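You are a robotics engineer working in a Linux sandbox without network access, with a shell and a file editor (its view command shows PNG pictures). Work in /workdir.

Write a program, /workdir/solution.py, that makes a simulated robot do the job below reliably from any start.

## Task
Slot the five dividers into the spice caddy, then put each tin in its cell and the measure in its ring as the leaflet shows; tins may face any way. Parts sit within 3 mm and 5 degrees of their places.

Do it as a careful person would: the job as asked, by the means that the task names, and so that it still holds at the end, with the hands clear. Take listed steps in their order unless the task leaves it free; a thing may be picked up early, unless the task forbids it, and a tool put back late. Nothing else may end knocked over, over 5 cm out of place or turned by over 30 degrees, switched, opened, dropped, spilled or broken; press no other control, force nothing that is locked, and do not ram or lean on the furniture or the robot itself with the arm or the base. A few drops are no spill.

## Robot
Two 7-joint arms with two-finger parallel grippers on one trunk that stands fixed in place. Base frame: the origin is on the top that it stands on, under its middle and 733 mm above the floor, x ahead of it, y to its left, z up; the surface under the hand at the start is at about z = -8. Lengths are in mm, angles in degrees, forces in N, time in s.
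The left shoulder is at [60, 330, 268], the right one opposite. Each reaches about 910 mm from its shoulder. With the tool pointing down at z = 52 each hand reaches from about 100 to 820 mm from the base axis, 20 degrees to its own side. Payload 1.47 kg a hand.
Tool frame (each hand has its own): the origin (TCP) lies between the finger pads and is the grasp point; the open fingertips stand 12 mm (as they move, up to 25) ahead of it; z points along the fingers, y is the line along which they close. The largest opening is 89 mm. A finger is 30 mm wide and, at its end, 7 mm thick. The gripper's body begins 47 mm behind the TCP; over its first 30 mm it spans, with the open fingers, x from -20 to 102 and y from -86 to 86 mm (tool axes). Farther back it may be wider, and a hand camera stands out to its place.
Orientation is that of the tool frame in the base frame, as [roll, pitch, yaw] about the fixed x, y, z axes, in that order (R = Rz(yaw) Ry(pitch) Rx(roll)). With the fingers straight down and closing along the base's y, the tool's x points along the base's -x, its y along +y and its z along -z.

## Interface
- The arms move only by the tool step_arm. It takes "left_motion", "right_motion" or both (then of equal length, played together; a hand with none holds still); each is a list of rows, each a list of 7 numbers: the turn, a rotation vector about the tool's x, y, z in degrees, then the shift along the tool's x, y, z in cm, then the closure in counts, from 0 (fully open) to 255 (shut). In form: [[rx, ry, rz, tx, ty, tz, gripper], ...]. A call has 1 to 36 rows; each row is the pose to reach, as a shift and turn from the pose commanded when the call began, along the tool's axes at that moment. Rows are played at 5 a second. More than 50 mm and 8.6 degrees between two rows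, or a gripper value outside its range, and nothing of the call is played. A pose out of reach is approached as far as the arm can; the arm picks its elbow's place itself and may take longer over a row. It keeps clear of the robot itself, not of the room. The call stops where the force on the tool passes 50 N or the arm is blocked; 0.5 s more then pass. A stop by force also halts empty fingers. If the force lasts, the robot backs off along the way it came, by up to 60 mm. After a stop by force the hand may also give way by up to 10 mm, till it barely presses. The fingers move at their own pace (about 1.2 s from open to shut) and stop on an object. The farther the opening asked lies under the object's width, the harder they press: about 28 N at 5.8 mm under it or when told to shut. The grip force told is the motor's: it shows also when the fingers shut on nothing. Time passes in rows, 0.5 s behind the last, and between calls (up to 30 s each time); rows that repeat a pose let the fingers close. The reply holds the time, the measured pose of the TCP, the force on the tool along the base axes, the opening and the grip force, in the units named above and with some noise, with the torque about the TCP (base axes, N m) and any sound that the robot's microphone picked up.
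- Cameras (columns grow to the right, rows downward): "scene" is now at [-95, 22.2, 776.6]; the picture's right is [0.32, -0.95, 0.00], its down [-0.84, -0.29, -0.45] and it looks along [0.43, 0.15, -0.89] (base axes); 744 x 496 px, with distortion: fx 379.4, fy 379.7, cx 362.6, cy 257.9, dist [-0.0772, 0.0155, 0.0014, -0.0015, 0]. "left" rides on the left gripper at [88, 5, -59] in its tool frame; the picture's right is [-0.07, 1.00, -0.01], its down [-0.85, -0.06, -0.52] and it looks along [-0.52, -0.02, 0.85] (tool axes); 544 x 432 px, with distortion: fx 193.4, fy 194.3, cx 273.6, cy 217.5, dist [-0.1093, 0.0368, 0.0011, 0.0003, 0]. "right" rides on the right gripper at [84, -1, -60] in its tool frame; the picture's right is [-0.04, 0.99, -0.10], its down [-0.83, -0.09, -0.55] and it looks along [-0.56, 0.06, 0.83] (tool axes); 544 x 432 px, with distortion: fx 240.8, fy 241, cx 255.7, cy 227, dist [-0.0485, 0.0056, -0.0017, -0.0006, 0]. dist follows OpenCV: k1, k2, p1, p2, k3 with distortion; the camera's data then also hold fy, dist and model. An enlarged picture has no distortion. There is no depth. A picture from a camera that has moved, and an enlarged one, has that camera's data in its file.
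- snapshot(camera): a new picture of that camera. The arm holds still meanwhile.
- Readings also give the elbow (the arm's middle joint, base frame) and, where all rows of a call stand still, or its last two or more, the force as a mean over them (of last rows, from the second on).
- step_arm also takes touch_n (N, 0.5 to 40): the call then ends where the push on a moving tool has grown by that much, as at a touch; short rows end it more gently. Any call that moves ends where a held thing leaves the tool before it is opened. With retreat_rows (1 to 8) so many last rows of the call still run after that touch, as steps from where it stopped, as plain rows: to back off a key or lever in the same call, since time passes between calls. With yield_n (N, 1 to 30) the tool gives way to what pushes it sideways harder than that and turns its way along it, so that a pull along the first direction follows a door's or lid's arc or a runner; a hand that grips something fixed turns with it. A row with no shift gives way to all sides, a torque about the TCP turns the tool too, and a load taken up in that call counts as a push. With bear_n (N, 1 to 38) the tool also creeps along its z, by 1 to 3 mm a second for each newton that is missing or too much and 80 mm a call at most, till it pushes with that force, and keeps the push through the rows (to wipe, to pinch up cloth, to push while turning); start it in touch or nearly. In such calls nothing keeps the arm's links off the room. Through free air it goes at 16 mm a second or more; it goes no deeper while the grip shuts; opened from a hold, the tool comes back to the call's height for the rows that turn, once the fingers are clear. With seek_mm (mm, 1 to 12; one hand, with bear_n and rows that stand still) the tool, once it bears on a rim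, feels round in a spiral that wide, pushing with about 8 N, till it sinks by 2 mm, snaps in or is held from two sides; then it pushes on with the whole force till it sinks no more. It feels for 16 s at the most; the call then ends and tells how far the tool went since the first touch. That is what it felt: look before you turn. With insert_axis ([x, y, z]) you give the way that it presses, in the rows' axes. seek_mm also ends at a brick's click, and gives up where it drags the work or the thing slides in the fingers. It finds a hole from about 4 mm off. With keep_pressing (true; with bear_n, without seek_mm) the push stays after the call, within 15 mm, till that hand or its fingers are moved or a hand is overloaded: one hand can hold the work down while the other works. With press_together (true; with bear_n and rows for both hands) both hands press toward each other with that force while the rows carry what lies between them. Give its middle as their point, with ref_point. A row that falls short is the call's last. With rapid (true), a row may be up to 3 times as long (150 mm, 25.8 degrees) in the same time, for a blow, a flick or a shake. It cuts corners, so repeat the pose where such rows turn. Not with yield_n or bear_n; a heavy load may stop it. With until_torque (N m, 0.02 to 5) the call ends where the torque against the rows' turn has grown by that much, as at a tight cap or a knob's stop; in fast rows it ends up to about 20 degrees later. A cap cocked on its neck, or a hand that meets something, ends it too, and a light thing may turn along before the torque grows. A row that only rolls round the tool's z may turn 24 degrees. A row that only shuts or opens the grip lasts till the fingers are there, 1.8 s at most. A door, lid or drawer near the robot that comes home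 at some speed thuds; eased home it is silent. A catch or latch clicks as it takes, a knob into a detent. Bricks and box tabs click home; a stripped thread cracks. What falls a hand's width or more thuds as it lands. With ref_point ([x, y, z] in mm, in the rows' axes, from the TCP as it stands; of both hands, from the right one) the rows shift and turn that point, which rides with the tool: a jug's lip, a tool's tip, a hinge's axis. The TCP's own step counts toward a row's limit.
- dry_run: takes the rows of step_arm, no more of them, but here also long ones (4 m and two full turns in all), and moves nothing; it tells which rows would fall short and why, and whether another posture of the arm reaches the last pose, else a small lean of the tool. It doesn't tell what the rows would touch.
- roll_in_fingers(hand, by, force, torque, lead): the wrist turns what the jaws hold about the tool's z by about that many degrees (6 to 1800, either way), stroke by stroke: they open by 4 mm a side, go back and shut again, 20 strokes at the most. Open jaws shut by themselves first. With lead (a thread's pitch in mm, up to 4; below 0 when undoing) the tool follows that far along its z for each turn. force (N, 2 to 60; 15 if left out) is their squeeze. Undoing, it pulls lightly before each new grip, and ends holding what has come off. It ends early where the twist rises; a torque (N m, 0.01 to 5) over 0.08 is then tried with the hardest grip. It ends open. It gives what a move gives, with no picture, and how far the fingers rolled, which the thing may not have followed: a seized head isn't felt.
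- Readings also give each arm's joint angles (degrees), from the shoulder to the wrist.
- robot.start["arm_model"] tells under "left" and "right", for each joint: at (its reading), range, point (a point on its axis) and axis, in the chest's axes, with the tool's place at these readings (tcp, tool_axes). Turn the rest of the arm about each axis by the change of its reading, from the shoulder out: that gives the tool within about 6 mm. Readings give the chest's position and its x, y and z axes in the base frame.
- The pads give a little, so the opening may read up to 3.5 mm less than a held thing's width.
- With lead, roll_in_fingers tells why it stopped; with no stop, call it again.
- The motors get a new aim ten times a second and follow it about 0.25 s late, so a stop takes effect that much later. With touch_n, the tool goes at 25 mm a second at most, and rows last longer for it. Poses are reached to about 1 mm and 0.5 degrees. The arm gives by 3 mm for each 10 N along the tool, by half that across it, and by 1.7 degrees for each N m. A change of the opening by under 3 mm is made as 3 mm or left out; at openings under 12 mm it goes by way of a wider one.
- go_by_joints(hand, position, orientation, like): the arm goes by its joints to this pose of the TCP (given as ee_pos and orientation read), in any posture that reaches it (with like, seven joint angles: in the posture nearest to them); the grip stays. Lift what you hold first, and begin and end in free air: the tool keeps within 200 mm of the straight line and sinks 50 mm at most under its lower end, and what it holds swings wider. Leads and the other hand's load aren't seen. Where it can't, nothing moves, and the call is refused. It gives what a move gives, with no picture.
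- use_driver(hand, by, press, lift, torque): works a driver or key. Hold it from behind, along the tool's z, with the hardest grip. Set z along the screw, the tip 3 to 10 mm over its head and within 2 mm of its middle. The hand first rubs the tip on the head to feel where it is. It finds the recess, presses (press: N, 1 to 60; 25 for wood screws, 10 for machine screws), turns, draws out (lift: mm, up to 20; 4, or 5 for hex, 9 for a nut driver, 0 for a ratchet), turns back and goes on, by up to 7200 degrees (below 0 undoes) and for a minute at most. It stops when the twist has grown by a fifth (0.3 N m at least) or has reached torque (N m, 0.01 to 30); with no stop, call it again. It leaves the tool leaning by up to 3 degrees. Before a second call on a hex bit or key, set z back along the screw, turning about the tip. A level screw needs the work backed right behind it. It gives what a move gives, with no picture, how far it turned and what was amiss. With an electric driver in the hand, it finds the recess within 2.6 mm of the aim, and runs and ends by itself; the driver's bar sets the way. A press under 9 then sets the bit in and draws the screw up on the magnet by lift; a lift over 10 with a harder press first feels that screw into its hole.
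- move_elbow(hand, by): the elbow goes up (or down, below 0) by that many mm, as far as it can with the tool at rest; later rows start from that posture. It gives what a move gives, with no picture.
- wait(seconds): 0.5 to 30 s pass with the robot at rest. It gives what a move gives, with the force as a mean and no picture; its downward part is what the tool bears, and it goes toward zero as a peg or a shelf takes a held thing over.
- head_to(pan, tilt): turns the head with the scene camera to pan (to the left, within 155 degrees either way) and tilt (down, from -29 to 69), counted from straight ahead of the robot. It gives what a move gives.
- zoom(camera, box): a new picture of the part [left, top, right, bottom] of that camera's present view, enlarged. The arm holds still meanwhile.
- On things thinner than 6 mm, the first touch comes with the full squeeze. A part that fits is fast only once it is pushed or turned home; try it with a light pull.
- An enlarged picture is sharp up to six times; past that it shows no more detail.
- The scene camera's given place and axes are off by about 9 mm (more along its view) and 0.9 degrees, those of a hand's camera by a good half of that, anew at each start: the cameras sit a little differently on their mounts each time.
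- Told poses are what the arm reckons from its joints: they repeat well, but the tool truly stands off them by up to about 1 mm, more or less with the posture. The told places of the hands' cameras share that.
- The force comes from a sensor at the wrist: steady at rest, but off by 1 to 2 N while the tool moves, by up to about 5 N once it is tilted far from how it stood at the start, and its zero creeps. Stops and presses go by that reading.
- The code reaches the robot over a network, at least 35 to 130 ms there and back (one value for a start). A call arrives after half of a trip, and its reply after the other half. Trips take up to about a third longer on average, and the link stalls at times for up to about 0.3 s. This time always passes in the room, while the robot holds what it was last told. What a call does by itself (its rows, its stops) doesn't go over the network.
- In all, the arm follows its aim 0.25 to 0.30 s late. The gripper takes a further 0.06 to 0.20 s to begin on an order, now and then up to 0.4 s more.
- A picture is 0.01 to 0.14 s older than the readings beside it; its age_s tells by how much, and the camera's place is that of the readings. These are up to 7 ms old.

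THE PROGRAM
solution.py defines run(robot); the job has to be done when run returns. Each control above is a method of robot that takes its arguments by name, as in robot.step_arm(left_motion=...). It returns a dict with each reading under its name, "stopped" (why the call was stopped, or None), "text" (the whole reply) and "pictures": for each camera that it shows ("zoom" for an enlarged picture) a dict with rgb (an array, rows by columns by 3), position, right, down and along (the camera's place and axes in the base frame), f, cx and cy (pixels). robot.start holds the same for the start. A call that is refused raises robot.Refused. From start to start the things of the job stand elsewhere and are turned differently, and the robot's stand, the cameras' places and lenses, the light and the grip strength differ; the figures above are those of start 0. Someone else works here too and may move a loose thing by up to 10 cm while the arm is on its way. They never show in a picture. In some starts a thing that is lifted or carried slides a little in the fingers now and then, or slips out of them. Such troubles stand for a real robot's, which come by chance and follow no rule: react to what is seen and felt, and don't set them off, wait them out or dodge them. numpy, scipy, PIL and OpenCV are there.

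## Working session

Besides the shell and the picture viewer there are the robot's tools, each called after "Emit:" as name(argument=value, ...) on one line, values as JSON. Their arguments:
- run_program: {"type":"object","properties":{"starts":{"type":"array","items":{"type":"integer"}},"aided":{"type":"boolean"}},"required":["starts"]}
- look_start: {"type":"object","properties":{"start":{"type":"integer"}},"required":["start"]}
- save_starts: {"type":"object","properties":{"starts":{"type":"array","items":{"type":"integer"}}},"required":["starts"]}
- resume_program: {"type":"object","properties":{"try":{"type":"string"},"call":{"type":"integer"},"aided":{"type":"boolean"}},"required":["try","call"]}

Start 0 reads:
t: 0.0
left_ee_pos: [413.2, 208.1, 259.1]
left_orientation: [-179.9, 0.1, -180.0]
left_wrist_force: [0.0, 0.0, 0.0]
left_moment: [0.0, 0.0, 0.0]
left_grip_width: 88.8
left_finger_force: 0.0
left_joint angles: [72.1, -29.3, -44.9, 130.7, -21.2, 72.1, -142.1]
left_elbow: [61.1, 447.2, 541.9]
right_ee_pos: [370.3, -128.5, 316.2]
right_orientation: [-180.0, 0.0, 180.0]
right_wrist_force: [0.0, 0.0, 0.0]
right_moment: [0.0, 0.0, 0.0]
right_grip_width: 88.8
right_finger_force: 0.1
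right_joint angles: [55.4, -22.6, -18.4, 123.4, -7.1, 78.2, -140.2]
right_elbow: [35.9, -394.2, 557.9]
chest position: [0.0, 0.1, 268.2]
chest axes: [[1.0, 0.0003, 0.0], [-0.0003, 1.0, 0.0], [0.0, 0.0, 1.0]]
head pan, tilt: [18.9, 63.2]
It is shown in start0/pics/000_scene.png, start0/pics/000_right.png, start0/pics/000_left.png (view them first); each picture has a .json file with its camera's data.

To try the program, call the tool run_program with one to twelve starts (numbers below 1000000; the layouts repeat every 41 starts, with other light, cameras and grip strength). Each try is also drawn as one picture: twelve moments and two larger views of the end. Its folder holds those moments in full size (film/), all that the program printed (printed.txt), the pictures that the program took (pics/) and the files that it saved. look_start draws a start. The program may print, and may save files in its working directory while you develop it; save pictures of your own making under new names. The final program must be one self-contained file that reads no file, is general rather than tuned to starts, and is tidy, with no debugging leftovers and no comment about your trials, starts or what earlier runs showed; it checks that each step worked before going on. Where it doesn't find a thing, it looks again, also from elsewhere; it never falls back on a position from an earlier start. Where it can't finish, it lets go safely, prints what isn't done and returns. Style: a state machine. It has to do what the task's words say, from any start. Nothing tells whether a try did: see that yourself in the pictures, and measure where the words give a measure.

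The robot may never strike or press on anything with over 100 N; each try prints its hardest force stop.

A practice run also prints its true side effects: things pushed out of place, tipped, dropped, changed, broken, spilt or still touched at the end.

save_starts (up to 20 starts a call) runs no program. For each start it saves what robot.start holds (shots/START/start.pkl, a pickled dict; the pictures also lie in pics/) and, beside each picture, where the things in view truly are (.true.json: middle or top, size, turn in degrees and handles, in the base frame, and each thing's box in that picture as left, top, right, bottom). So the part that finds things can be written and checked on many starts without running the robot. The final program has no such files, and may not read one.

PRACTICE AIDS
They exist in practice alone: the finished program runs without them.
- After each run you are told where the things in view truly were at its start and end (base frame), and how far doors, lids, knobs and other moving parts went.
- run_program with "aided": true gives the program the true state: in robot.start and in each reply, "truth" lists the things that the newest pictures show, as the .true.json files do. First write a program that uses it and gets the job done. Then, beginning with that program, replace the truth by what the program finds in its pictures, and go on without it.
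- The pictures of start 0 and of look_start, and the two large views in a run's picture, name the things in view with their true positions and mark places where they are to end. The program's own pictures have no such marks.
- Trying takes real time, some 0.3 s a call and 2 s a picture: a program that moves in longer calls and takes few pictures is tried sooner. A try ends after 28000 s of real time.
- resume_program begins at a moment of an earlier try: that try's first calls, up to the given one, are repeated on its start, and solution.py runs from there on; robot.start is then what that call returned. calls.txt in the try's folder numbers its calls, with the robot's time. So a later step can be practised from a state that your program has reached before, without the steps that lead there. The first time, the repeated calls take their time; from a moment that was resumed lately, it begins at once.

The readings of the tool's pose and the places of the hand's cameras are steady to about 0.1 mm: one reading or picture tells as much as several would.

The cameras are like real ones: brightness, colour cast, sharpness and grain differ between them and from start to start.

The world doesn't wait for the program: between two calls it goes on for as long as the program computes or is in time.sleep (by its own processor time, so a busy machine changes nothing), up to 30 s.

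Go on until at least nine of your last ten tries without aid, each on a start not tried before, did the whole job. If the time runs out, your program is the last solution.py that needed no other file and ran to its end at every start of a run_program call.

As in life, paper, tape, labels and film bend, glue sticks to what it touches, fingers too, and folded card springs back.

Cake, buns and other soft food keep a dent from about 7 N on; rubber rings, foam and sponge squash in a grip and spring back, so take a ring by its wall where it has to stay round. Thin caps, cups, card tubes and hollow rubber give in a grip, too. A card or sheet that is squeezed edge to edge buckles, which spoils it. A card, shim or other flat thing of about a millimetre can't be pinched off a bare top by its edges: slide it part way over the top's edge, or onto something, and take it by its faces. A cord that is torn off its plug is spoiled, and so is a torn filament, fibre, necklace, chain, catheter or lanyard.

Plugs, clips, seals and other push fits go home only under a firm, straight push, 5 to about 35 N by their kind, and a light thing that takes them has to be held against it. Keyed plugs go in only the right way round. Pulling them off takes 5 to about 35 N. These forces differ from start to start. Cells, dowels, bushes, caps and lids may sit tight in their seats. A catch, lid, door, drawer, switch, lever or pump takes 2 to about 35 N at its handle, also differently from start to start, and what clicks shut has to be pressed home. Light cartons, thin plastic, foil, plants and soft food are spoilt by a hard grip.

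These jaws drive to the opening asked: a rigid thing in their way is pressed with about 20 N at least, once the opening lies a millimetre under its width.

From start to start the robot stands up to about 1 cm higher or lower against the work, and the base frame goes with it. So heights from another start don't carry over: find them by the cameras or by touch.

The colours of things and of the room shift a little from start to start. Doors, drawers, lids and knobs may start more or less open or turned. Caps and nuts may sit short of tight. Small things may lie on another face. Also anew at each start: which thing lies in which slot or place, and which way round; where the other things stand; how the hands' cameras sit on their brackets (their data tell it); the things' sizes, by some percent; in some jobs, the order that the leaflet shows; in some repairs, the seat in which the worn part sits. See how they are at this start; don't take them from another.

```bash
cd /workdir && ls -laR . | head -50 && cat start0/pics/*.json; nproc; python3 -c "import cv2,numpy,scipy;print(cv2.__version__,numpy.__version__,scipy.__version__)"
```

```text
.:
total 16
drwxr-xr-x  4 agent agent 4096 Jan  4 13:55 .
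drwxr-xr-x 22 root  root  4096 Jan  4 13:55 ..
drwxr-xr-x  2 agent agent 4096 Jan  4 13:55 pics
drwxr-xr-x  3 agent agent 4096 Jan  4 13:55 start0

./pics:
total 8
drwxr-xr-x 2 agent agent 4096 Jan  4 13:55 .
drwxr-xr-x 4 agent agent 4096 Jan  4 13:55 ..

./start0:
total 12
drwxr-xr-x 3 agent agent 4096 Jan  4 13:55 .
drwxr-xr-x 4 agent agent 4096 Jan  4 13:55 ..
drwxr-xr-x 2 agent agent 4096 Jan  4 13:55 pics

./start0/pics:
total 1284
drwxr-xr-x 2 agent agent   4096 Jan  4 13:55 .
drwxr-xr-x 3 agent agent   4096 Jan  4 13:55 ..
-rw-r--r-- 1 agent agent    274 Jan  1  1970 000_left.json
-rw-r--r-- 1 agent agent 374815 Jan  1  1970 000_left.png
-rw-r--r-- 1 agent agent    275 Jan  1  1970 000_right.json
-rw-r--r-- 1 agent agent 350130 Jan  1  1970 000_right.png
-rw-r--r-- 1 agent agent    273 Jan  1  1970 000_scene.json
-rw-r--r-- 1 agent agent 562126 Jan  1  1970 000_scene.png
{"position": [325.9, 214.3, 317.6], "right": [0.0661, 0.9978, 0.0116], "down": [0.8493, -0.0623, 0.5243], "along": [0.5239, -0.0248, -0.8515], "f": 193.4, "cx": 273.6, "cy": 217.5, "fy": 194.3, "dist": [-0.1093, 0.0368, 0.0011, 0.0003, 0], "model": "radial", "age_s": 0.028}{"position": [286.3, -128.5, 376.6], "right": [0.0401, 0.9942, 0.1006], "down": [0.8288, -0.0892, 0.5523], "along": [0.558, 0.0613, -0.8276], "f": 240.8, "cx": 255.7, "cy": 227.0, "fy": 241.0, "dist": [-0.0485, 0.0056, -0.0017, -0.0006, 0], "model": "radial", "age_s": 0.054}{"position": [-95.0, 22.2, 776.6], "right": [0.3246, -0.9459, 0.0], "down": [-0.8439, -0.2896, -0.4516], "along": [0.4272, 0.1466, -0.8922], "f": 379.4, "cx": 362.6, "cy": 257.9, "fy": 379.7, "dist": [-0.0772, 0.0155, 0.0014, -0.0015, 0], "model": "radial", "age_s": 0.026}2
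4.12.0 2.3.5 1.16.1
```

View /workdir/start0/pics/000_scene.png

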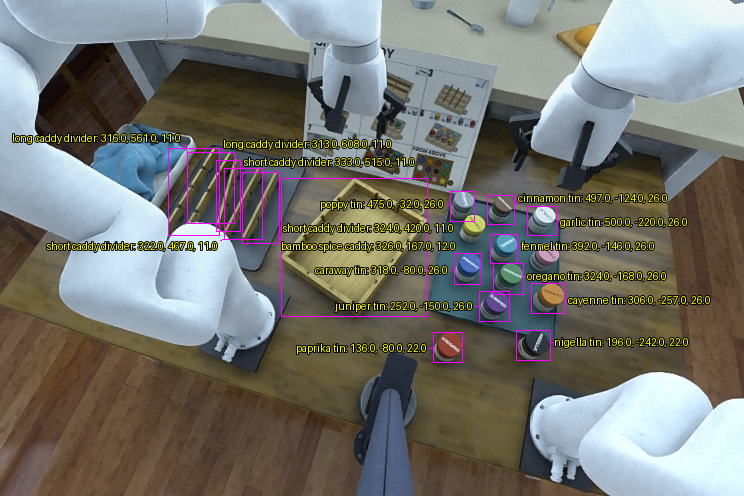

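View /workdir/start0/pics/000_right.png

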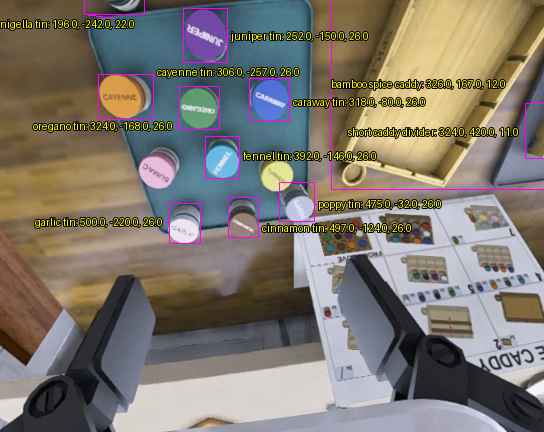

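View /workdir/start0/pics/000_left.png

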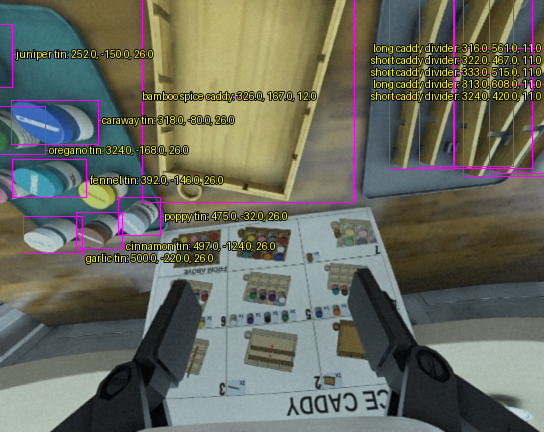

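Emit:
save_starts(starts=[0,1,2,3,4,5,6,7,8,9,10,11,12,13,14,15,16,17,18,19])

```text
shots/0: start.pkl, pics/000_scene.true.json, pics/000_right.true.json, pics/000_left.true.json
shots/1: start.pkl, pics/000_scene.true.json, pics/000_right.true.json, pics/000_left.true.json
shots/2: start.pkl, pics/000_scene.true.json, pics/000_right.true.json, pics/000_left.true.json
shots/3: start.pkl, pics/000_scene.true.json, pics/000_right.true.json, pics/000_left.true.json
shots/4: start.pkl, pics/000_scene.true.json, pics/000_right.true.json, pics/000_left.true.json
shots/5: start.pkl, pics/000_scene.true.json, pics/000_right.true.json, pics/000_left.true.json
shots/6: start.pkl, pics/000_scene.true.json, pics/000_right.true.json, pics/000_left.true.json
shots/7: start.pkl, pics/000_scene.true.json, pics/000_right.true.json, pics/000_left.true.json
shots/8: start.pkl, pics/000_scene.true.json, pics/000_right.true.json, pics/000_left.true.json
shots/9: start.pkl, pics/000_scene.true.json, pics/000_right.true.json, pics/000_left.true.json
shots/10: start.pkl, pics/000_scene.true.json, pics/000_right.true.json, pics/000_left.true.json
shots/11: start.pkl, pics/000_scene.true.json, pics/000_right.true.json, pics/000_left.true.json
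shots/12: start.pkl, pics/000_scene.true.json, pics/000_right.true.json, pics/000_left.true.json
shots/13: start.pkl, pics/000_scene.true.json, pics/000_right.true.json, pics/000_left.true.json
shots/14: start.pkl, pics/000_scene.true.json, pics/000_right.true.json, pics/000_left.true.json
shots/15: start.pkl, pics/000_scene.true.json, pics/000_right.true.json, pics/000_left.true.json
shots/16: start.pkl, pics/000_scene.true.json, pics/000_right.true.json, pics/000_left.true.json
shots/17: start.pkl, pics/000_scene.true.json, pics/000_right.true.json, pics/000_left.true.json
shots/18: start.pkl, pics/000_scene.true.json, pics/000_right.true.json, pics/000_left.true.json
shots/19: start.pkl, pics/000_scene.true.json, pics/000_right.true.json, pics/000_left.true.json
```

```bash
cd /workdir && ls -R shots | head -30; cat shots/0/pics/*scene.true.json
```

```text
shots:
0
1
10
11
12
13
14
15
16
17
18
19
2
3
4
5
6
7
8
9

shots/0:
pics
start.pkl

shots/0/pics:
000_left.json
000_left.png
000_left.true.json
{"time_s": 0.0, "things": [{"name": "bamboo spice caddy", "centre": [326.0, 167.0, 12.0], "size": [312.0, 208.0, 40.0], "yaw": -16.0, "tilt": 0, "foot_top_z": [-8.0, 32.0], "box": [281, 178, 427, 316]}, {"name": "long caddy divider", "centre": [313.0, 608.0, 11.0], "size": [259.0, 6.0, 29.0], "yaw": -177.0, "tilt": 0, "foot_top_z": [-3.0, 26.0], "box": [168, 148, 219, 235]}, {"name": "long caddy divider", "centre": [316.0, 561.0, 11.0], "size": [259.0, 6.0, 29.0], "yaw": -177.0, "tilt": 0, "foot_top_z": [-3.0, 26.0], "box": [187, 152, 234, 223]}, {"name": "short caddy divider", "centre": [333.0, 515.0, 11.0], "size": [196.0, 6.0, 29.0], "yaw": -164.0, "tilt": 0, "foot_top_z": [-3.0, 26.0], "box": [216, 160, 240, 231]}, {"name": "short caddy divider", "centre": [322.0, 467.0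, 11.0], "size": [196.0, 6.0, 29.0], "yaw": -177.0, "tilt": 0, "foot_top_z": [-3.0, 26.0], "box": [224, 168, 262, 239]}, {"name": "short caddy divider", "centre": [324.0, 420.0, 11.0], "size": [196.0, 6.0, 29.0], "yaw": -177.0, "tilt": 0, "foot_top_z": [-3.0, 26.0], "box": [242, 172, 279, 243]}, {"name": "caraway tin", "centre": [318.0, -80.0, 26.0], "size": [46.0, 46.0, 58.0], "yaw": 67.0, "tilt": 0, "foot_top_z": [-4.0, 55.0], "box": [454, 253, 481, 284]}, {"name": "cayenne tin", "centre": [306.0, -257.0, 26.0], "size": [46.0, 46.0, 58.0], "yaw": 86.0, "tilt": 0, "foot_top_z": [-4.0, 55.0], "box": [531, 283, 564, 313]}, {"name": "cinnamon tin", "centre": [497.0, -124.0, 26.0], "size": [46.0, 46.0, 58.0], "yaw": 53.0, "tilt": 0, "foot_top_z": [-4.0, 55.0], "box": [487, 195, 514, 224]}, {"name": "fennel tin", "centre": [392.0, -146.0, 26.0], "size": [46.0, 46.0, 58.0], "yaw": 141.0, "tilt": 0, "foot_top_z": [-4.0, 55.0], "box": [490, 234, 517, 263]}, {"name": "garlic tin", "centre": [500.0, -220.0, 26.0], "size": [46.0, 46.0, 58.0], "yaw": 54.0, "tilt": 0, "foot_top_z": [-4.0, 55.0], "box": [527, 206, 556, 235]}, {"name": "juniper tin", "centre": [252.0, -150.0, 26.0], "size": [46.0, 46.0, 58.0], "yaw": -114.0, "tilt": 0, "foot_top_z": [-4.0, 55.0], "box": [479, 291, 509, 321]}, {"name": "nigella tin", "centre": [196.0, -242.0, 22.0], "size": [46.0, 46.0, 58.0], "yaw": 167.0, "tilt": 0, "foot_top_z": [-8.0, 51.0], "box": [516, 330, 550, 360]}, {"name": "oregano tin", "centre": [324.0, -168.0, 26.0], "size": [46.0, 46.0, 58.0], "yaw": -100.0, "tilt": 0, "foot_top_z": [-4.0, 55.0], "box": [493, 263, 523, 294]}, {"name": "paprika tin", "centre": [136.0, -80.0, 22.0], "size": [46.0, 46.0, 58.0], "yaw": 69.0, "tilt": 0, "foot_top_z": [-8.0, 51.0], "box": [433, 332, 462, 362]},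 {"name": "poppy tin", "centre": [475.0, -32.0, 26.0], "size": [46.0, 46.0, 58.0], "yaw": -156.0, "tilt": 0, "foot_top_z": [-4.0, 55.0], "box": [450, 191, 474, 221]}]}
```

```bash
cd /workdir; cat > /tmp/a.py <<'E'
import json,glob,pickle
for s in range(20):
    th={}
    for c in ['scene','left','right']:
        d=json.load(open(f'shots/{s}/pics/000_{c}.true.json'))
        for k in d:
            if k not in('things','time_s'): print('extra',k,d[k])
        for t in d['things']:
            th[(t['name'],tuple(t['centre']))]=t
    print('---',s)
    for k,t in th.items():
        print('  ',t['name'],t['centre'],t['size'],t['yaw'],t['tilt'],t['foot_top_z'],{a:b for a,b in t.items() if a not in('name','centre','size','yaw','tilt','foot_top_z','box')} or '')
d=pickle.load(open('shots/0/start.pkl','rb'))
for k,v in d.items():
    if k!='pictures': print(k,v)
for k,v in d['pictures'].items(): print(k,{a:(b if a!='rgb' else b.shape) for a,b in v.items()})
E
python3 /tmp/a.py > /tmp/a.txt; head -130 /tmp/a.txt; tail -32 /tmp/a.txt
```

```text
--- 0
   bamboo spice caddy [326.0, 167.0, 12.0] [312.0, 208.0, 40.0] -16.0 0 [-8.0, 32.0] 
   long caddy divider [313.0, 608.0, 11.0] [259.0, 6.0, 29.0] -177.0 0 [-3.0, 26.0] 
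   long caddy divider [316.0, 561.0, 11.0] [259.0, 6.0, 29.0] -177.0 0 [-3.0, 26.0] 
   short caddy divider [333.0, 515.0, 11.0] [196.0, 6.0, 29.0] -164.0 0 [-3.0, 26.0] 
   short caddy divider [322.0, 467.0, 11.0] [196.0, 6.0, 29.0] -177.0 0 [-3.0, 26.0] 
   short caddy divider [324.0, 420.0, 11.0] [196.0, 6.0, 29.0] -177.0 0 [-3.0, 26.0] 
   caraway tin [318.0, -80.0, 26.0] [46.0, 46.0, 58.0] 67.0 0 [-4.0, 55.0] 
   cayenne tin [306.0, -257.0, 26.0] [46.0, 46.0, 58.0] 86.0 0 [-4.0, 55.0] 
   cinnamon tin [497.0, -124.0, 26.0] [46.0, 46.0, 58.0] 53.0 0 [-4.0, 55.0] 
   fennel tin [392.0, -146.0, 26.0] [46.0, 46.0, 58.0] 141.0 0 [-4.0, 55.0] 
   garlic tin [500.0, -220.0, 26.0] [46.0, 46.0, 58.0] 54.0 0 [-4.0, 55.0] 
   juniper tin [252.0, -150.0, 26.0] [46.0, 46.0, 58.0] -114.0 0 [-4.0, 55.0] 
   nigella tin [196.0, -242.0, 22.0] [46.0, 46.0, 58.0] 167.0 0 [-8.0, 51.0] 
   oregano tin [324.0, -168.0, 26.0] [46.0, 46.0, 58.0] -100.0 0 [-4.0, 55.0] 
   paprika tin [136.0, -80.0, 22.0] [46.0, 46.0, 58.0] 69.0 0 [-8.0, 51.0] 
   poppy tin [475.0, -32.0, 26.0] [46.0, 46.0, 58.0] -156.0 0 [-4.0, 55.0] 
--- 1
   bamboo spice caddy [310.0, 263.0, 17.0] [311.0, 208.0, 39.0] 153.0 0 [-3.0, 37.0] 
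   long caddy divider [490.0, 679.0, 16.0] [258.0, 6.0, 29.0] 165.0 0 [2.0, 31.0] 
   long caddy divider [491.0, 613.0, 16.0] [258.0, 6.0, 29.0] 167.0 0 [2.0, 31.0] 
   short caddy divider [466.0, 589.0, 16.0] [196.0, 6.0, 29.0] 165.0 0 [2.0, 31.0] 
   short caddy divider [453.0, 544.0, 16.0] [196.0, 6.0, 29.0] 165.0 0 [2.0, 31.0] 
   short caddy divider [429.0, 518.0, 16.0] [196.0, 6.0, 29.0] 165.0 0 [2.0, 31.0] 
   caraway tin [411.0, -61.0, 31.0] [46.0, 46.0, 58.0] 108.0 0 [2.0, 60.0] 
   cayenne tin [330.0, -142.0, 31.0] [46.0, 46.0, 58.0] 58.0 0 [2.0, 60.0] 
   cinnamon tin [355.0, 7.0, 31.0] [46.0, 46.0, 58.0] -178.0 0 [2.0, 60.0] 
   fennel tin [108.0, 98.0, 27.0] [46.0, 46.0, 58.0] 179.0 0 [-3.0, 56.0] 
   garlic tin [393.0, -169.0, 31.0] [46.0, 46.0, 58.0] -153.0 0 [2.0, 60.0] 
   juniper tin [292.0, 41.0, 31.0] [46.0, 46.0, 58.0] -150.0 0 [2.0, 60.0] 
   oregano tin [339.0, -57.0, 31.0] [46.0, 46.0, 58.0] -37.0 0 [2.0, 60.0] 
   paprika tin [430.0, 1.0, 31.0] [46.0, 46.0, 58.0] -10.0 0 [2.0, 60.0] 
   poppy tin [240.0, -47.0, 31.0] [46.0, 46.0, 58.0] -57.0 0 [2.0, 60.0] 
   sumac tin [243.0, -136.0, 31.0] [46.0, 46.0, 58.0] -154.0 0 [2.0, 60.0] 
--- 2
   bamboo spice caddy [534.0, -50.0, -163.0] [280.0, 187.0, 36.0] -17.0 0 [-181.0, -145.0] 
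   long caddy divider [477.0, -492.0, -164.0] [232.0, 6.0, 26.0] -11.0 0 [-177.0, -151.0] 
   long caddy divider [480.0, -429.0, -164.0] [232.0, 6.0, 26.0] -12.0 0 [-177.0, -151.0] 
   short caddy divider [489.0, -388.0, -164.0] [176.0, 6.0, 26.0] -12.0 0 [-177.0, -151.0] 
   short caddy divider [498.0, -347.0, -164.0] [176.0, 6.0, 26.0] -12.0 0 [-177.0, -151.0] 
   short caddy divider [507.0, -306.0, -164.0] [176.0, 6.0, 26.0] -12.0 0 [-177.0, -151.0] 
   caraway tin [401.0, 369.0, -151.0] [42.0, 42.0, 52.0] -173.0 0 [-177.0, -124.0] 
   cayenne tin [581.0, 363.0, -151.0] [42.0, 42.0, 52.0] -11.0 0 [-177.0, -124.0] 
   cinnamon tin [396.0, 288.0, -151.0] [42.0, 42.0, 52.0] 146.0 0 [-177.0, -124.0] 
   fennel tin [481.0, 167.0, -151.0] [42.0, 42.0, 52.0] 24.0 0 [-177.0, -124.0] 
   garlic tin [449.0, 331.0, -151.0] [42.0, 42.0, 52.0] -112.0 0 [-177.0, -124.0] 
   juniper tin [755.0, 208.0, -155.0] [42.0, 42.0, 52.0] 70.0 0 [-181.0, -129.0] 
   nigella tin [482.0, 284.0, -151.0] [42.0, 42.0, 52.0] -2.0 0 [-177.0, -124.0] 
   oregano tin [625.0, 186.0, -151.0] [42.0, 42.0, 52.0] -156.0 0 [-177.0, -124.0] 
   paprika tin [777.0, 276.0, -155.0] [42.0, 42.0, 52.0] -158.0 0 [-181.0, -129.0] 
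   poppy tin [579.0, 276.0, -151.0] [42.0, 42.0, 52.0] 85.0 0 [-177.0, -124.0] 
--- 3
   bamboo spice caddy [320.0, 39.0, 12.0] [283.0, 190.0, 36.0] 152.0 0 [-6.0, 30.0] 
   long caddy divider [274.0, 436.0, 11.0] [236.0, 6.0, 27.0] 177.0 0 [-2.0, 24.0] 
   long caddy divider [288.0, 374.0, 11.0] [236.0, 6.0, 27.0] -177.0 0 [-2.0, 24.0] 
   short caddy divider [277.0, 346.0, 11.0] [179.0, 6.0, 27.0] -175.0 0 [-2.0, 24.0] 
   short caddy divider [313.0, 308.0, 11.0] [179.0, 6.0, 27.0] -165.0 0 [-2.0, 24.0] 
   short caddy divider [311.0, 270.0, 11.0] [179.0, 6.0, 27.0] -170.0 0 [-2.0, 24.0] 
   caraway tin [395.0, -409.0, 25.0] [42.0, 42.0, 53.0] 25.0 0 [-2.0, 51.0] 
   cayenne tin [291.0, -257.0, 25.0] [42.0, 42.0, 53.0] 135.0 0 [-2.0, 51.0] 
   cinnamon tin [512.0, -178.0, 25.0] [42.0, 42.0, 53.0] -20.0 0 [-2.0, 51.0] 
   fennel tin [380.0, -210.0, 25.0] [42.0, 42.0, 53.0] 9.0 0 [-2.0, 51.0] 
   garlic tin [454.0, -272.0, 25.0] [42.0, 42.0, 53.0] -142.0 0 [-2.0, 51.0] 
   juniper tin [179.0, -241.0, 20.0] [42.0, 42.0, 53.0] -175.0 0 [-6.0, 47.0] 
   nigella tin [460.0, -375.0, 25.0] [42.0, 42.0, 53.0] -151.0 0 [-2.0, 51.0] 
   oregano tin [325.0, -387.0, 25.0] [42.0, 42.0, 53.0] -145.0 0 [-2.0, 51.0] 
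   paprika tin [448.0, -213.0, 25.0] [42.0, 42.0, 53.0] -132.0 0 [-2.0, 51.0] 
   poppy tin [546.0, -320.0, 25.0] [42.0, 42.0, 53.0] -167.0 0 [-2.0, 51.0] 
--- 4
   bamboo spice caddy [567.0, -75.0, -159.0] [308.0, 206.0, 39.0] -16.0 0 [-178.0, -139.0] 
   long caddy divider [507.0, -461.0, -160.0] [256.0, 6.0, 29.0] 175.0 0 [-174.0, -145.0] 
   long caddy divider [511.0, -415.0, -160.0] [256.0, 6.0, 29.0] 175.0 0 [-174.0, -145.0] 
   short caddy divider [515.0, -369.0, -160.0] [194.0, 6.0, 29.0] 175.0 0 [-174.0, -145.0] 
   short caddy divider [519.0, -323.0, -160.0] [194.0, 6.0, 29.0] 175.0 0 [-174.0, -145.0] 
   short caddy divider [523.0, -276.0, -160.0] [194.0, 6.0, 29.0] 175.0 0 [-174.0, -145.0] 
   caraway tin [523.0, 297.0, -146.0] [46.0, 46.0, 58.0] 66.0 0 [-175.0, -117.0] 
   cayenne tin [803.0, 358.0, -149.0] [46.0, 46.0, 58.0] -17.0 0 [-178.0, -121.0] 
   cinnamon tin [463.0, 215.0, -146.0] [46.0, 46.0, 58.0] 74.0 0 [-175.0, -117.0] 
   fennel tin [608.0, 286.0, -146.0] [46.0, 46.0, 58.0] 51.0 0 [-175.0, -117.0] 
   garlic tin [460.0, 400.0, -142.0] [46.0, 46.0, 58.0] -23.0 13 [-176.0, -107.0] 
   juniper tin [632.0, 195.0, -146.0] [46.0, 46.0, 58.0] -80.0 0 [-175.0, -117.0] 
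   nigella tin [615.0, 369.0, -146.0] [46.0, 46.0, 58.0] 52.0 0 [-175.0, -117.0] 
   oregano tin [546.0, 397.0, -146.0] [46.0, 46.0, 58.0] 137.0 0 [-175.0, -117.0] 
   paprika tin [677.0, 280.0, -146.0] [46.0, 46.0, 58.0] 76.0 0 [-175.0, -117.0] 
   poppy tin [447.0, 298.0, -141.0] [46.0, 46.0, 58.0] 170.0 15 [-176.0, -107.0] 
--- 5
   bamboo spice caddy [332.0, 133.0, 17.0] [311.0, 208.0, 39.0] -7.0 0 [-3.0, 37.0] 
   long caddy divider [456.0, 562.0, 16.0] [258.0, 6.0, 29.0] 176.0 0 [1.0, 30.0] 
   long caddy divider [449.0, 522.0, 16.0] [258.0, 6.0, 29.0] -179.0 0 [1.0, 30.0] 
   short caddy divider [470.0, 462.0, 16.0] [196.0, 6.0, 29.0] 0.0 0 [1.0, 30.0] 
   short caddy divider [441.0, 421.0, 16.0] [196.0, 6.0, 29.0] -175.0 0 [1.0, 30.0] 
   short caddy divider [445.0, 356.0, 16.0] [196.0, 6.0, 29.0] -179.0 0 [1.0, 30.0] 
   caraway tin [302.0, -156.0, 30.0] [46.0, 46.0, 58.0] 6.0 0 [1.0, 60.0] 
   cayenne tin [232.0, -53.0, 30.0] [46.0, 46.0, 58.0] 66.0 0 [1.0, 60.0] 
   cinnamon tin [398.0, -255.0, 30.0] [46.0, 46.0, 58.0] 116.0 0 [1.0, 60.0] 
   fennel tin [170.0, -235.0, 30.0] [46.0, 46.0, 58.0] 124.0 0 [1.0, 60.0] 
   garlic tin [436.0, -211.0, 30.0] [46.0, 46.0, 58.0] -54.0 0 [1.0, 60.0] 
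   juniper tin [125.0, -54.0, 26.0] [46.0, 46.0, 58.0] -149.0 0 [-3.0, 55.0] 
   nigella tin [184.0, -151.0, 30.0] [46.0, 46.0, 58.0] 79.0 0 [1.0, 60.0] 
   oregano tin [359.0, -92.0, 30.0] [46.0, 46.0, 58.0] 156.0 0 [1.0, 60.0] 
   paprika tin [340.0, -270.0, 30.0] [46.0, 46.0, 58.0] 85.0 0 [1.0, 60.0] 
   poppy tin [440.0, -140.0, 30.0] [46.0, 46.0, 58.0] -166.0 0 [1.0, 60.0] 
--- 6
   bamboo spice caddy [355.0, 191.0, 15.0] [301.0, 201.0, 38.0] 70.0 0 [-4.0, 34.0] 
   long caddy divider [486.0, 612.0, 14.0] [250.0, 6.0, 28.0] 167.0 0 [0.0, 28.0] 
   long caddy divider [476.0, 568.0, 14.0] [250.0, 6.0, 28.0] 167.0 0 [0.0, 28.0] 
   short caddy divider [466.0, 524.0, 14.0] [190.0, 6.0, 28.0] 167.0 0 [0.0, 28.0] 
   short caddy divider [461.0, 496.0, 14.0] [190.0, 6.0, 28.0] 166.0 0 [0.0, 28.0] 
   short caddy divider [446.0, 435.0, 14.0] [190.0, 6.0, 28.0] 0.0 0 [0.0, 28.0] 
   caraway tin [219.0, -102.0, 28.0] [45.0, 45.0, 56.0] -98.0 0 [0.0, 56.0] 
   cayenne tin [408.0, -41.0, 28.0] [45.0, 45.0, 56.0] 147.0 0 [0.0, 56.0] 
   cinnamon tin [351.0, -129.0, 28.0] [45.0, 45.0, 56.0] 171.0 0 [0.0, 56.0] 
   fennel tin [343.0, -228.0, 28.0] [45.0, 45.0, 56.0] 129.0 0 [0.0, 56.0] 
   garlic tin [199.0, -176.0, 28.0] [45.0, 45.0, 56.0] 1.0 0 [0.0, 56.0] 
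   juniper tin [409.0, -238.0, 28.0] [45.0, 45.0, 56.0] -20.0 0 [0.0, 56.0] 
   nigella tin [432.0, -126.0, 28.0] [45.0, 45.0, 56.0] -74.0 0 [0.0, 56.0] 
   oregano tin [349.0, -34.0, 28.0] [45.0, 45.0, 56.0] -80.0 0 [0.0, 56.0] 
   paprika tin [107.0, -12.0, 24.0] [45.0, 45.0, 56.0] 142.0 0 [-4.0, 52.0] 
   poppy tin [273.0, -191.0, 28.0] [45.0, 45.0, 56.0] -135.0 0 [0.0, 56.0] 
--- 7
   bamboo spice caddy [525.0, 11.0, -164.0] [297.0, 199.0, 38.0] 174.0 0 [-183.0, -145.0] 
   long caddy divider [528.0, -417.0, -165.0] [247.0, 6.0, 28.0] -3.0 0 [-179.0, -151.0] 
   long caddy divider [530.0, -373.0, -165.0] [247.0, 6.0, 28.0] -3.0 0 [-179.0, -151.0] 
   short caddy divider [533.0, -328.0, -165.0] [187.0, 6.0, 28.0] -3.0 0 [-179.0, -151.0] 
   short caddy divider [535.0, -283.0, -165.0] [187.0, 6.0, 28.0] -3.0 0 [-179.0, -151.0] 
   short caddy divider [539.0, -259.0, -165.0] [187.0, 6.0, 28.0] -3.0 0 [-179.0, -151.0] 
   caraway tin [405.0, 267.0, -151.0] [44.0, 44.0, 56.0] -42.0 0 [-179.0, -123.0] 
   cayenne tin [769.0, 201.0, -155.0] [44.0, 44.0, 56.0] 19.0 0 [-183.0, -127.0] 
   cinnamon tin [384.0, 359.0, -151.0] [44.0, 44.0, 56.0] -71.0 0 [-179.0, -123.0] 
   fennel tin [713.0, 361.0, -155.0] [44.0, 44.0, 56.0] 133.0 0 [-183.0, -127.0] 
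right_moment: [0.0, 0.0, 0.0]
right_grip_width: 88.8
right_finger_force: 0.1
right_joint angles: [55.4, -22.6, -18.4, 123.4, -7.1, 78.2, -140.2]
right_elbow: [35.9, -394.2, 557.9]
chest position: [0.0, 0.1, 268.2]
chest axes: [[1.0, 0.0003, 0.0], [-0.0003, 1.0, 0.0], [0.0, 0.0, 1.0]]
head pan, tilt: [18.9, 63.2]
t 0.0
left_ee_pos [413.2, 208.1, 259.1]
left_orientation [-179.9, 0.1, -180.0]
left_wrist_force [0.0, 0.0, 0.0]
left_moment [0.0, 0.0, 0.0]
left_grip_width 88.8
left_finger_force 0.0
left_joint angles [72.1, -29.3, -44.9, 130.7, -21.2, 72.1, -142.1]
left_elbow [61.1, 447.2, 541.9]
right_ee_pos [370.3, -128.5, 316.2]
right_orientation [-180.0, 0.0, 180.0]
right_wrist_force [0.0, 0.0, 0.0]
right_moment [0.0, 0.0, 0.0]
right_grip_width 88.8
right_finger_force 0.1
right_joint angles [55.4, -22.6, -18.4, 123.4, -7.1, 78.2, -140.2]
right_elbow [35.9, -394.2, 557.9]
chest position [0.0, 0.1, 268.2]
chest axes [[1.0, 0.0003, 0.0], [-0.0003, 1.0, 0.0], [0.0, 0.0, 1.0]]
head pan, tilt [18.9, 63.2]
arm_model {'left': {'at': [72.09, -29.3, -44.88, 130.69, -21.21, 72.08, -142.13], 'range': [[-175.0, 175.0], [-116.0, 118.0], [-175.0, 175.0], [-3.0, 181.0], [-175.0, 175.0], [-95.0, 178.0], [-175.0, 175.0]], 'point': [[60.0, 330.0, 0.0], [60.0, 330.0, 0.0], [15.9, 466.5, 255.5], [61.1, 447.0, 273.7], [353.1, 255.2, 237.8], [353.1, 255.2, 237.8], [413.2, 208.4, 141.0]], 'axis': [[0.0, 0.0, -1.0], [0.9515, 0.3075, 0.0], [0.1505, -0.4657, -0.872], [0.4851, 0.8034, -0.3454], [-0.7513, 0.585, 0.3056], [0.6141, 0.7892, -0.0009], [-0.0012, 0.0021, 1.0]], 'slides': [False, False, False, False, False, False, False], 'tcp': [413.4, 208.1, -8.8], 'tool_axes': [[-1.0, 0.0003, -0.0012], [0.0003, 1.0, -0.0021], [0.0012, -0.0021, -1.0]]}, 'right': {'at': [55.4, -22.59, -18.42, 123.4, -7.14, 78.24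, -140.2], 'range': [[-175.0, 175.0], [-116.0, 118.0], [-175.0, 175.0], [-3.0, 181.0], [-175.0, 175.0], [-95.0, 178.0], [-175.0, 175.0]], 'point': [[60.0, -330.0, 0.0], [60.0, -330.0, 0.0], [-3.9, -422.6, 270.6], [35.9, -394.2, 289.7], [311.8, -177.1, 295.1], [311.8, -177.1, 295.1], [370.2, -128.5, 198.1]], 'axis': [[0.0, 0.0, 1.0], [-0.8231, 0.5678, 0.0], [-0.2181, -0.3162, 0.9233], [-0.6153, 0.7789, 0.1214], [0.7525, 0.6262, -0.204], [-0.6397, 0.7686, -0.0003], [0.0001, -0.0003, -1.0]], 'slides': [False, False, False, False, False, False, False], 'tcp': [370.2, -128.5, 48.3], 'tool_axes': [[-1.0, 0.0005, -0.0001], [0.0005, 1.0, -0.0003], [0.0001, -0.0003, -1.0]]}}
scene {'position': array([-95. ,  22.2, 776.6]), 'right': array([ 0.3246, -0.9459,  0.    ]), 'down': array([-0.8439, -0.2896, -0.4516]), 'along': array([ 0.4272,  0.1466, -0.8922]), 'f': 379.4, 'cx': 362.6, 'cy': 257.9, 'fy': 379.7, 'dist': array([-0.0772,  0.0155,  0.0014, -0.0015,  0.    ]), 'model': 'radial', 'age_s': 0.026, 'rgb': (496, 744, 3)}
right {'position': array([ 286.3, -128.5,  376.6]), 'right': array([0.0401, 0.9942, 0.1006]), 'down': array([ 0.8288, -0.0892,  0.5523]), 'along': array([ 0.558 ,  0.0613, -0.8276]), 'f': 240.8, 'cx': 255.7, 'cy': 227.0, 'fy': 241.0, 'dist': array([-0.0485,  0.0056, -0.0017, -0.0006,  0.    ]), 'model': 'radial', 'age_s': 0.054, 'rgb': (432, 544, 3)}
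left {'position': array([325.9, 214.3, 317.6]), 'right': array([0.0661, 0.9978, 0.0116]), 'down': array([ 0.8493, -0.0623,  0.5243]), 'along': array([ 0.5239, -0.0248, -0.8515]), 'f': 193.4, 'cx': 273.6, 'cy': 217.5, 'fy': 194.3, 'dist': array([-0.1093,  0.0368,  0.0011,  0.0003,  0.    ]), 'model': 'radial', 'age_s': 0.028, 'rgb': (432, 544, 3)}
```

Emit:
save_starts(starts=[20,21,22,23,24,25,26,27,28,29,30,31,32,33,34,35,36,37,38,39])

```text
shots/20: start.pkl, pics/000_scene.true.json, pics/000_right.true.json, pics/000_left.true.json
shots/21: start.pkl, pics/000_scene.true.json, pics/000_right.true.json, pics/000_left.true.json
shots/22: start.pkl, pics/000_scene.true.json, pics/000_right.true.json, pics/000_left.true.json
shots/23: start.pkl, pics/000_scene.true.json, pics/000_right.true.json, pics/000_left.true.json
shots/24: start.pkl, pics/000_scene.true.json, pics/000_right.true.json, pics/000_left.true.json
shots/25: start.pkl, pics/000_scene.true.json, pics/000_right.true.json, pics/000_left.true.json
shots/26: start.pkl, pics/000_scene.true.json, pics/000_right.true.json, pics/000_left.true.json
shots/27: start.pkl, pics/000_scene.true.json, pics/000_right.true.json, pics/000_left.true.json
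shots/28: start.pkl, pics/000_scene.true.json, pics/000_right.true.json, pics/000_left.true.json
shots/29: start.pkl, pics/000_scene.true.json, pics/000_right.true.json, pics/000_left.true.json
shots/30: start.pkl, pics/000_scene.true.json, pics/000_right.true.json, pics/000_left.true.json
shots/31: start.pkl, pics/000_scene.true.json, pics/000_right.true.json, pics/000_left.true.json
shots/32: start.pkl, pics/000_scene.true.json, pics/000_right.true.json, pics/000_left.true.json
shots/33: start.pkl, pics/000_scene.true.json, pics/000_right.true.json, pics/000_left.true.json
shots/34: start.pkl, pics/000_scene.true.json, pics/000_right.true.json, pics/000_left.true.json
shots/35: start.pkl, pics/000_scene.true.json, pics/000_right.true.json, pics/000_left.true.json
shots/36: start.pkl, pics/000_scene.true.json, pics/000_right.true.json, pics/000_left.true.json
shots/37: start.pkl, pics/000_scene.true.json, pics/000_right.true.json, pics/000_left.true.json
shots/38: start.pkl, pics/000_scene.true.json, pics/000_right.true.json, pics/000_left.true.json
shots/39: start.pkl, pics/000_scene.true.json, pics/000_right.true.json, pics/000_left.true.json
```

```bash
cd /workdir && mkdir -p dev && cat > dev/mont.py <<'E'
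import pickle,numpy as np,cv2,sys
from PIL import Image
def mont(ims,n):
    h=max(i.shape[0] for i in ims); w=max(i.shape[1] for i in ims)
    R=(len(ims)+n-1)//n
    o=np.zeros((R*h,n*w,3),np.uint8)
    for k,i in enumerate(ims):
        o[k//n*h:k//n*h+i.shape[0],k%n*w:k%n*w+i.shape[1]]=i
    return o
if __name__=='__main__':
  for g in range(0,20,6):
    ims=[]
    for s in range(g,min(g+6,20)):
        d=pickle.load(open(f'shots/{s}/start.pkl','rb'))
        im=d['pictures']['scene']['rgb'].copy()
        cv2.putText(im,str(s),(5,25),0,0.9,(255,0,0),2)
        ims.append(im)
    Image.fromarray(mont(ims,2)).save(f'/tmp/m{g}.png')
E
python3 dev/mont.py; grep -v -E " tin |divider|caddy" /tmp/a.txt | head -40
```

```text
--- 0
--- 1
--- 2
--- 3
--- 4
--- 5
--- 6
--- 7
--- 8
--- 9
--- 10
--- 11
--- 12
--- 13
--- 14
--- 15
--- 16
--- 17
--- 18
--- 19
stopped None
text t: 0.0
left_ee_pos: [413.2, 208.1, 259.1]
left_orientation: [-179.9, 0.1, -180.0]
left_wrist_force: [0.0, 0.0, 0.0]
left_moment: [0.0, 0.0, 0.0]
left_grip_width: 88.8
left_finger_force: 0.0
left_joint angles: [72.1, -29.3, -44.9, 130.7, -21.2, 72.1, -142.1]
left_elbow: [61.1, 447.2, 541.9]
right_ee_pos: [370.3, -128.5, 316.2]
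right_orientation: [-180.0, 0.0, 180.0]
right_wrist_force: [0.0, 0.0, 0.0]
right_moment: [0.0, 0.0, 0.0]
right_grip_width: 88.8
right_finger_force: 0.1
right_joint angles: [55.4, -22.6, -18.4, 123.4, -7.1, 78.2, -140.2]
right_elbow: [35.9, -394.2, 557.9]
chest position: [0.0, 0.1, 268.2]
chest axes: [[1.0, 0.0003, 0.0], [-0.0003, 1.0, 0.0], [0.0, 0.0, 1.0]]
```

View /tmp/m0.png

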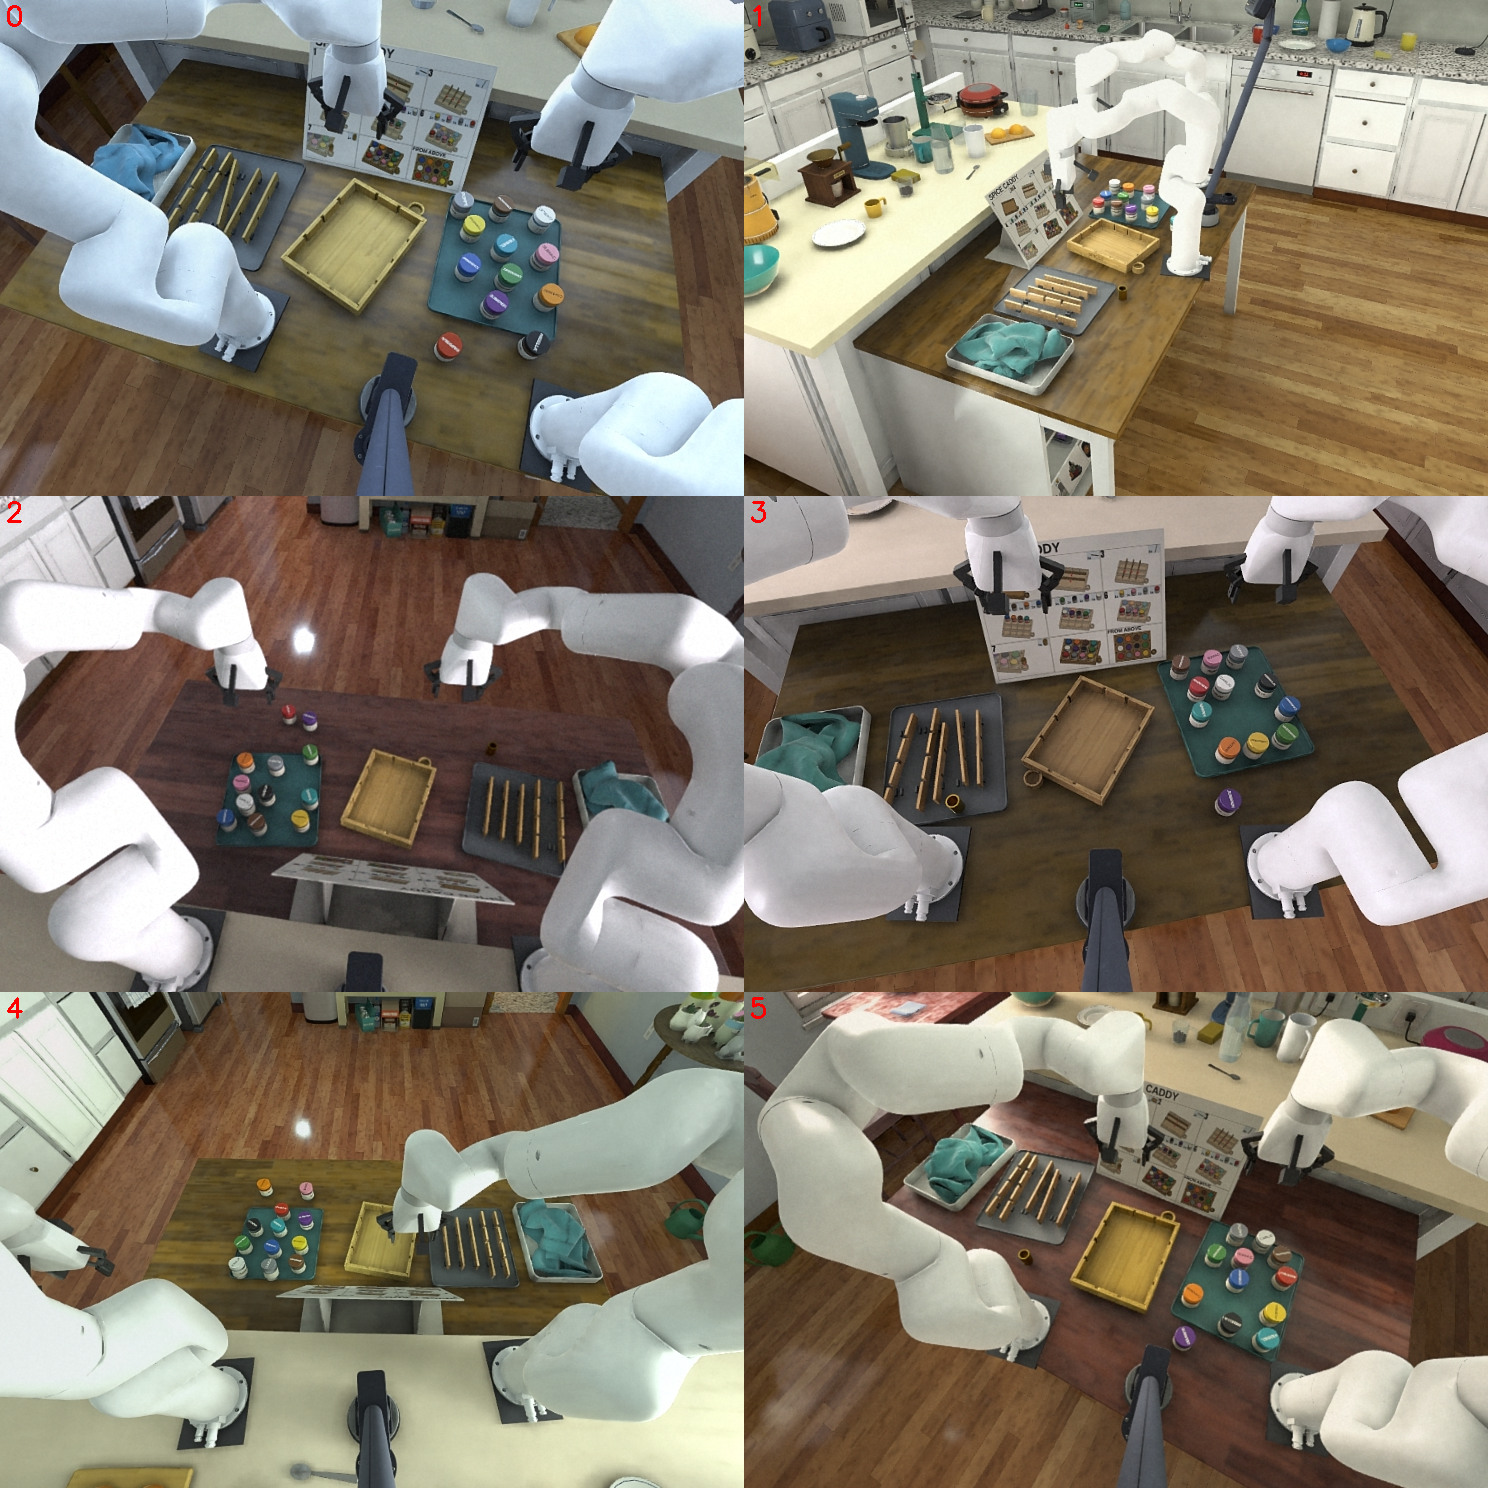

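Emit:
save_starts(starts=[40,41,42,43,44,45,46,47])

```text
shots/40: start.pkl, pics/000_scene.true.json, pics/000_right.true.json, pics/000_left.true.json
shots/41: start.pkl, pics/000_scene.true.json, pics/000_right.true.json, pics/000_left.true.json
shots/42: start.pkl, pics/000_scene.true.json, pics/000_right.true.json, pics/000_left.true.json
shots/43: start.pkl, pics/000_scene.true.json, pics/000_right.true.json, pics/000_left.true.json
shots/44: start.pkl, pics/000_scene.true.json, pics/000_right.true.json, pics/000_left.true.json
shots/45: start.pkl, pics/000_scene.true.json, pics/000_right.true.json, pics/000_left.true.json
shots/46: start.pkl, pics/000_scene.true.json, pics/000_right.true.json, pics/000_left.true.json
shots/47: start.pkl, pics/000_scene.true.json, pics/000_right.true.json, pics/000_left.true.json
```

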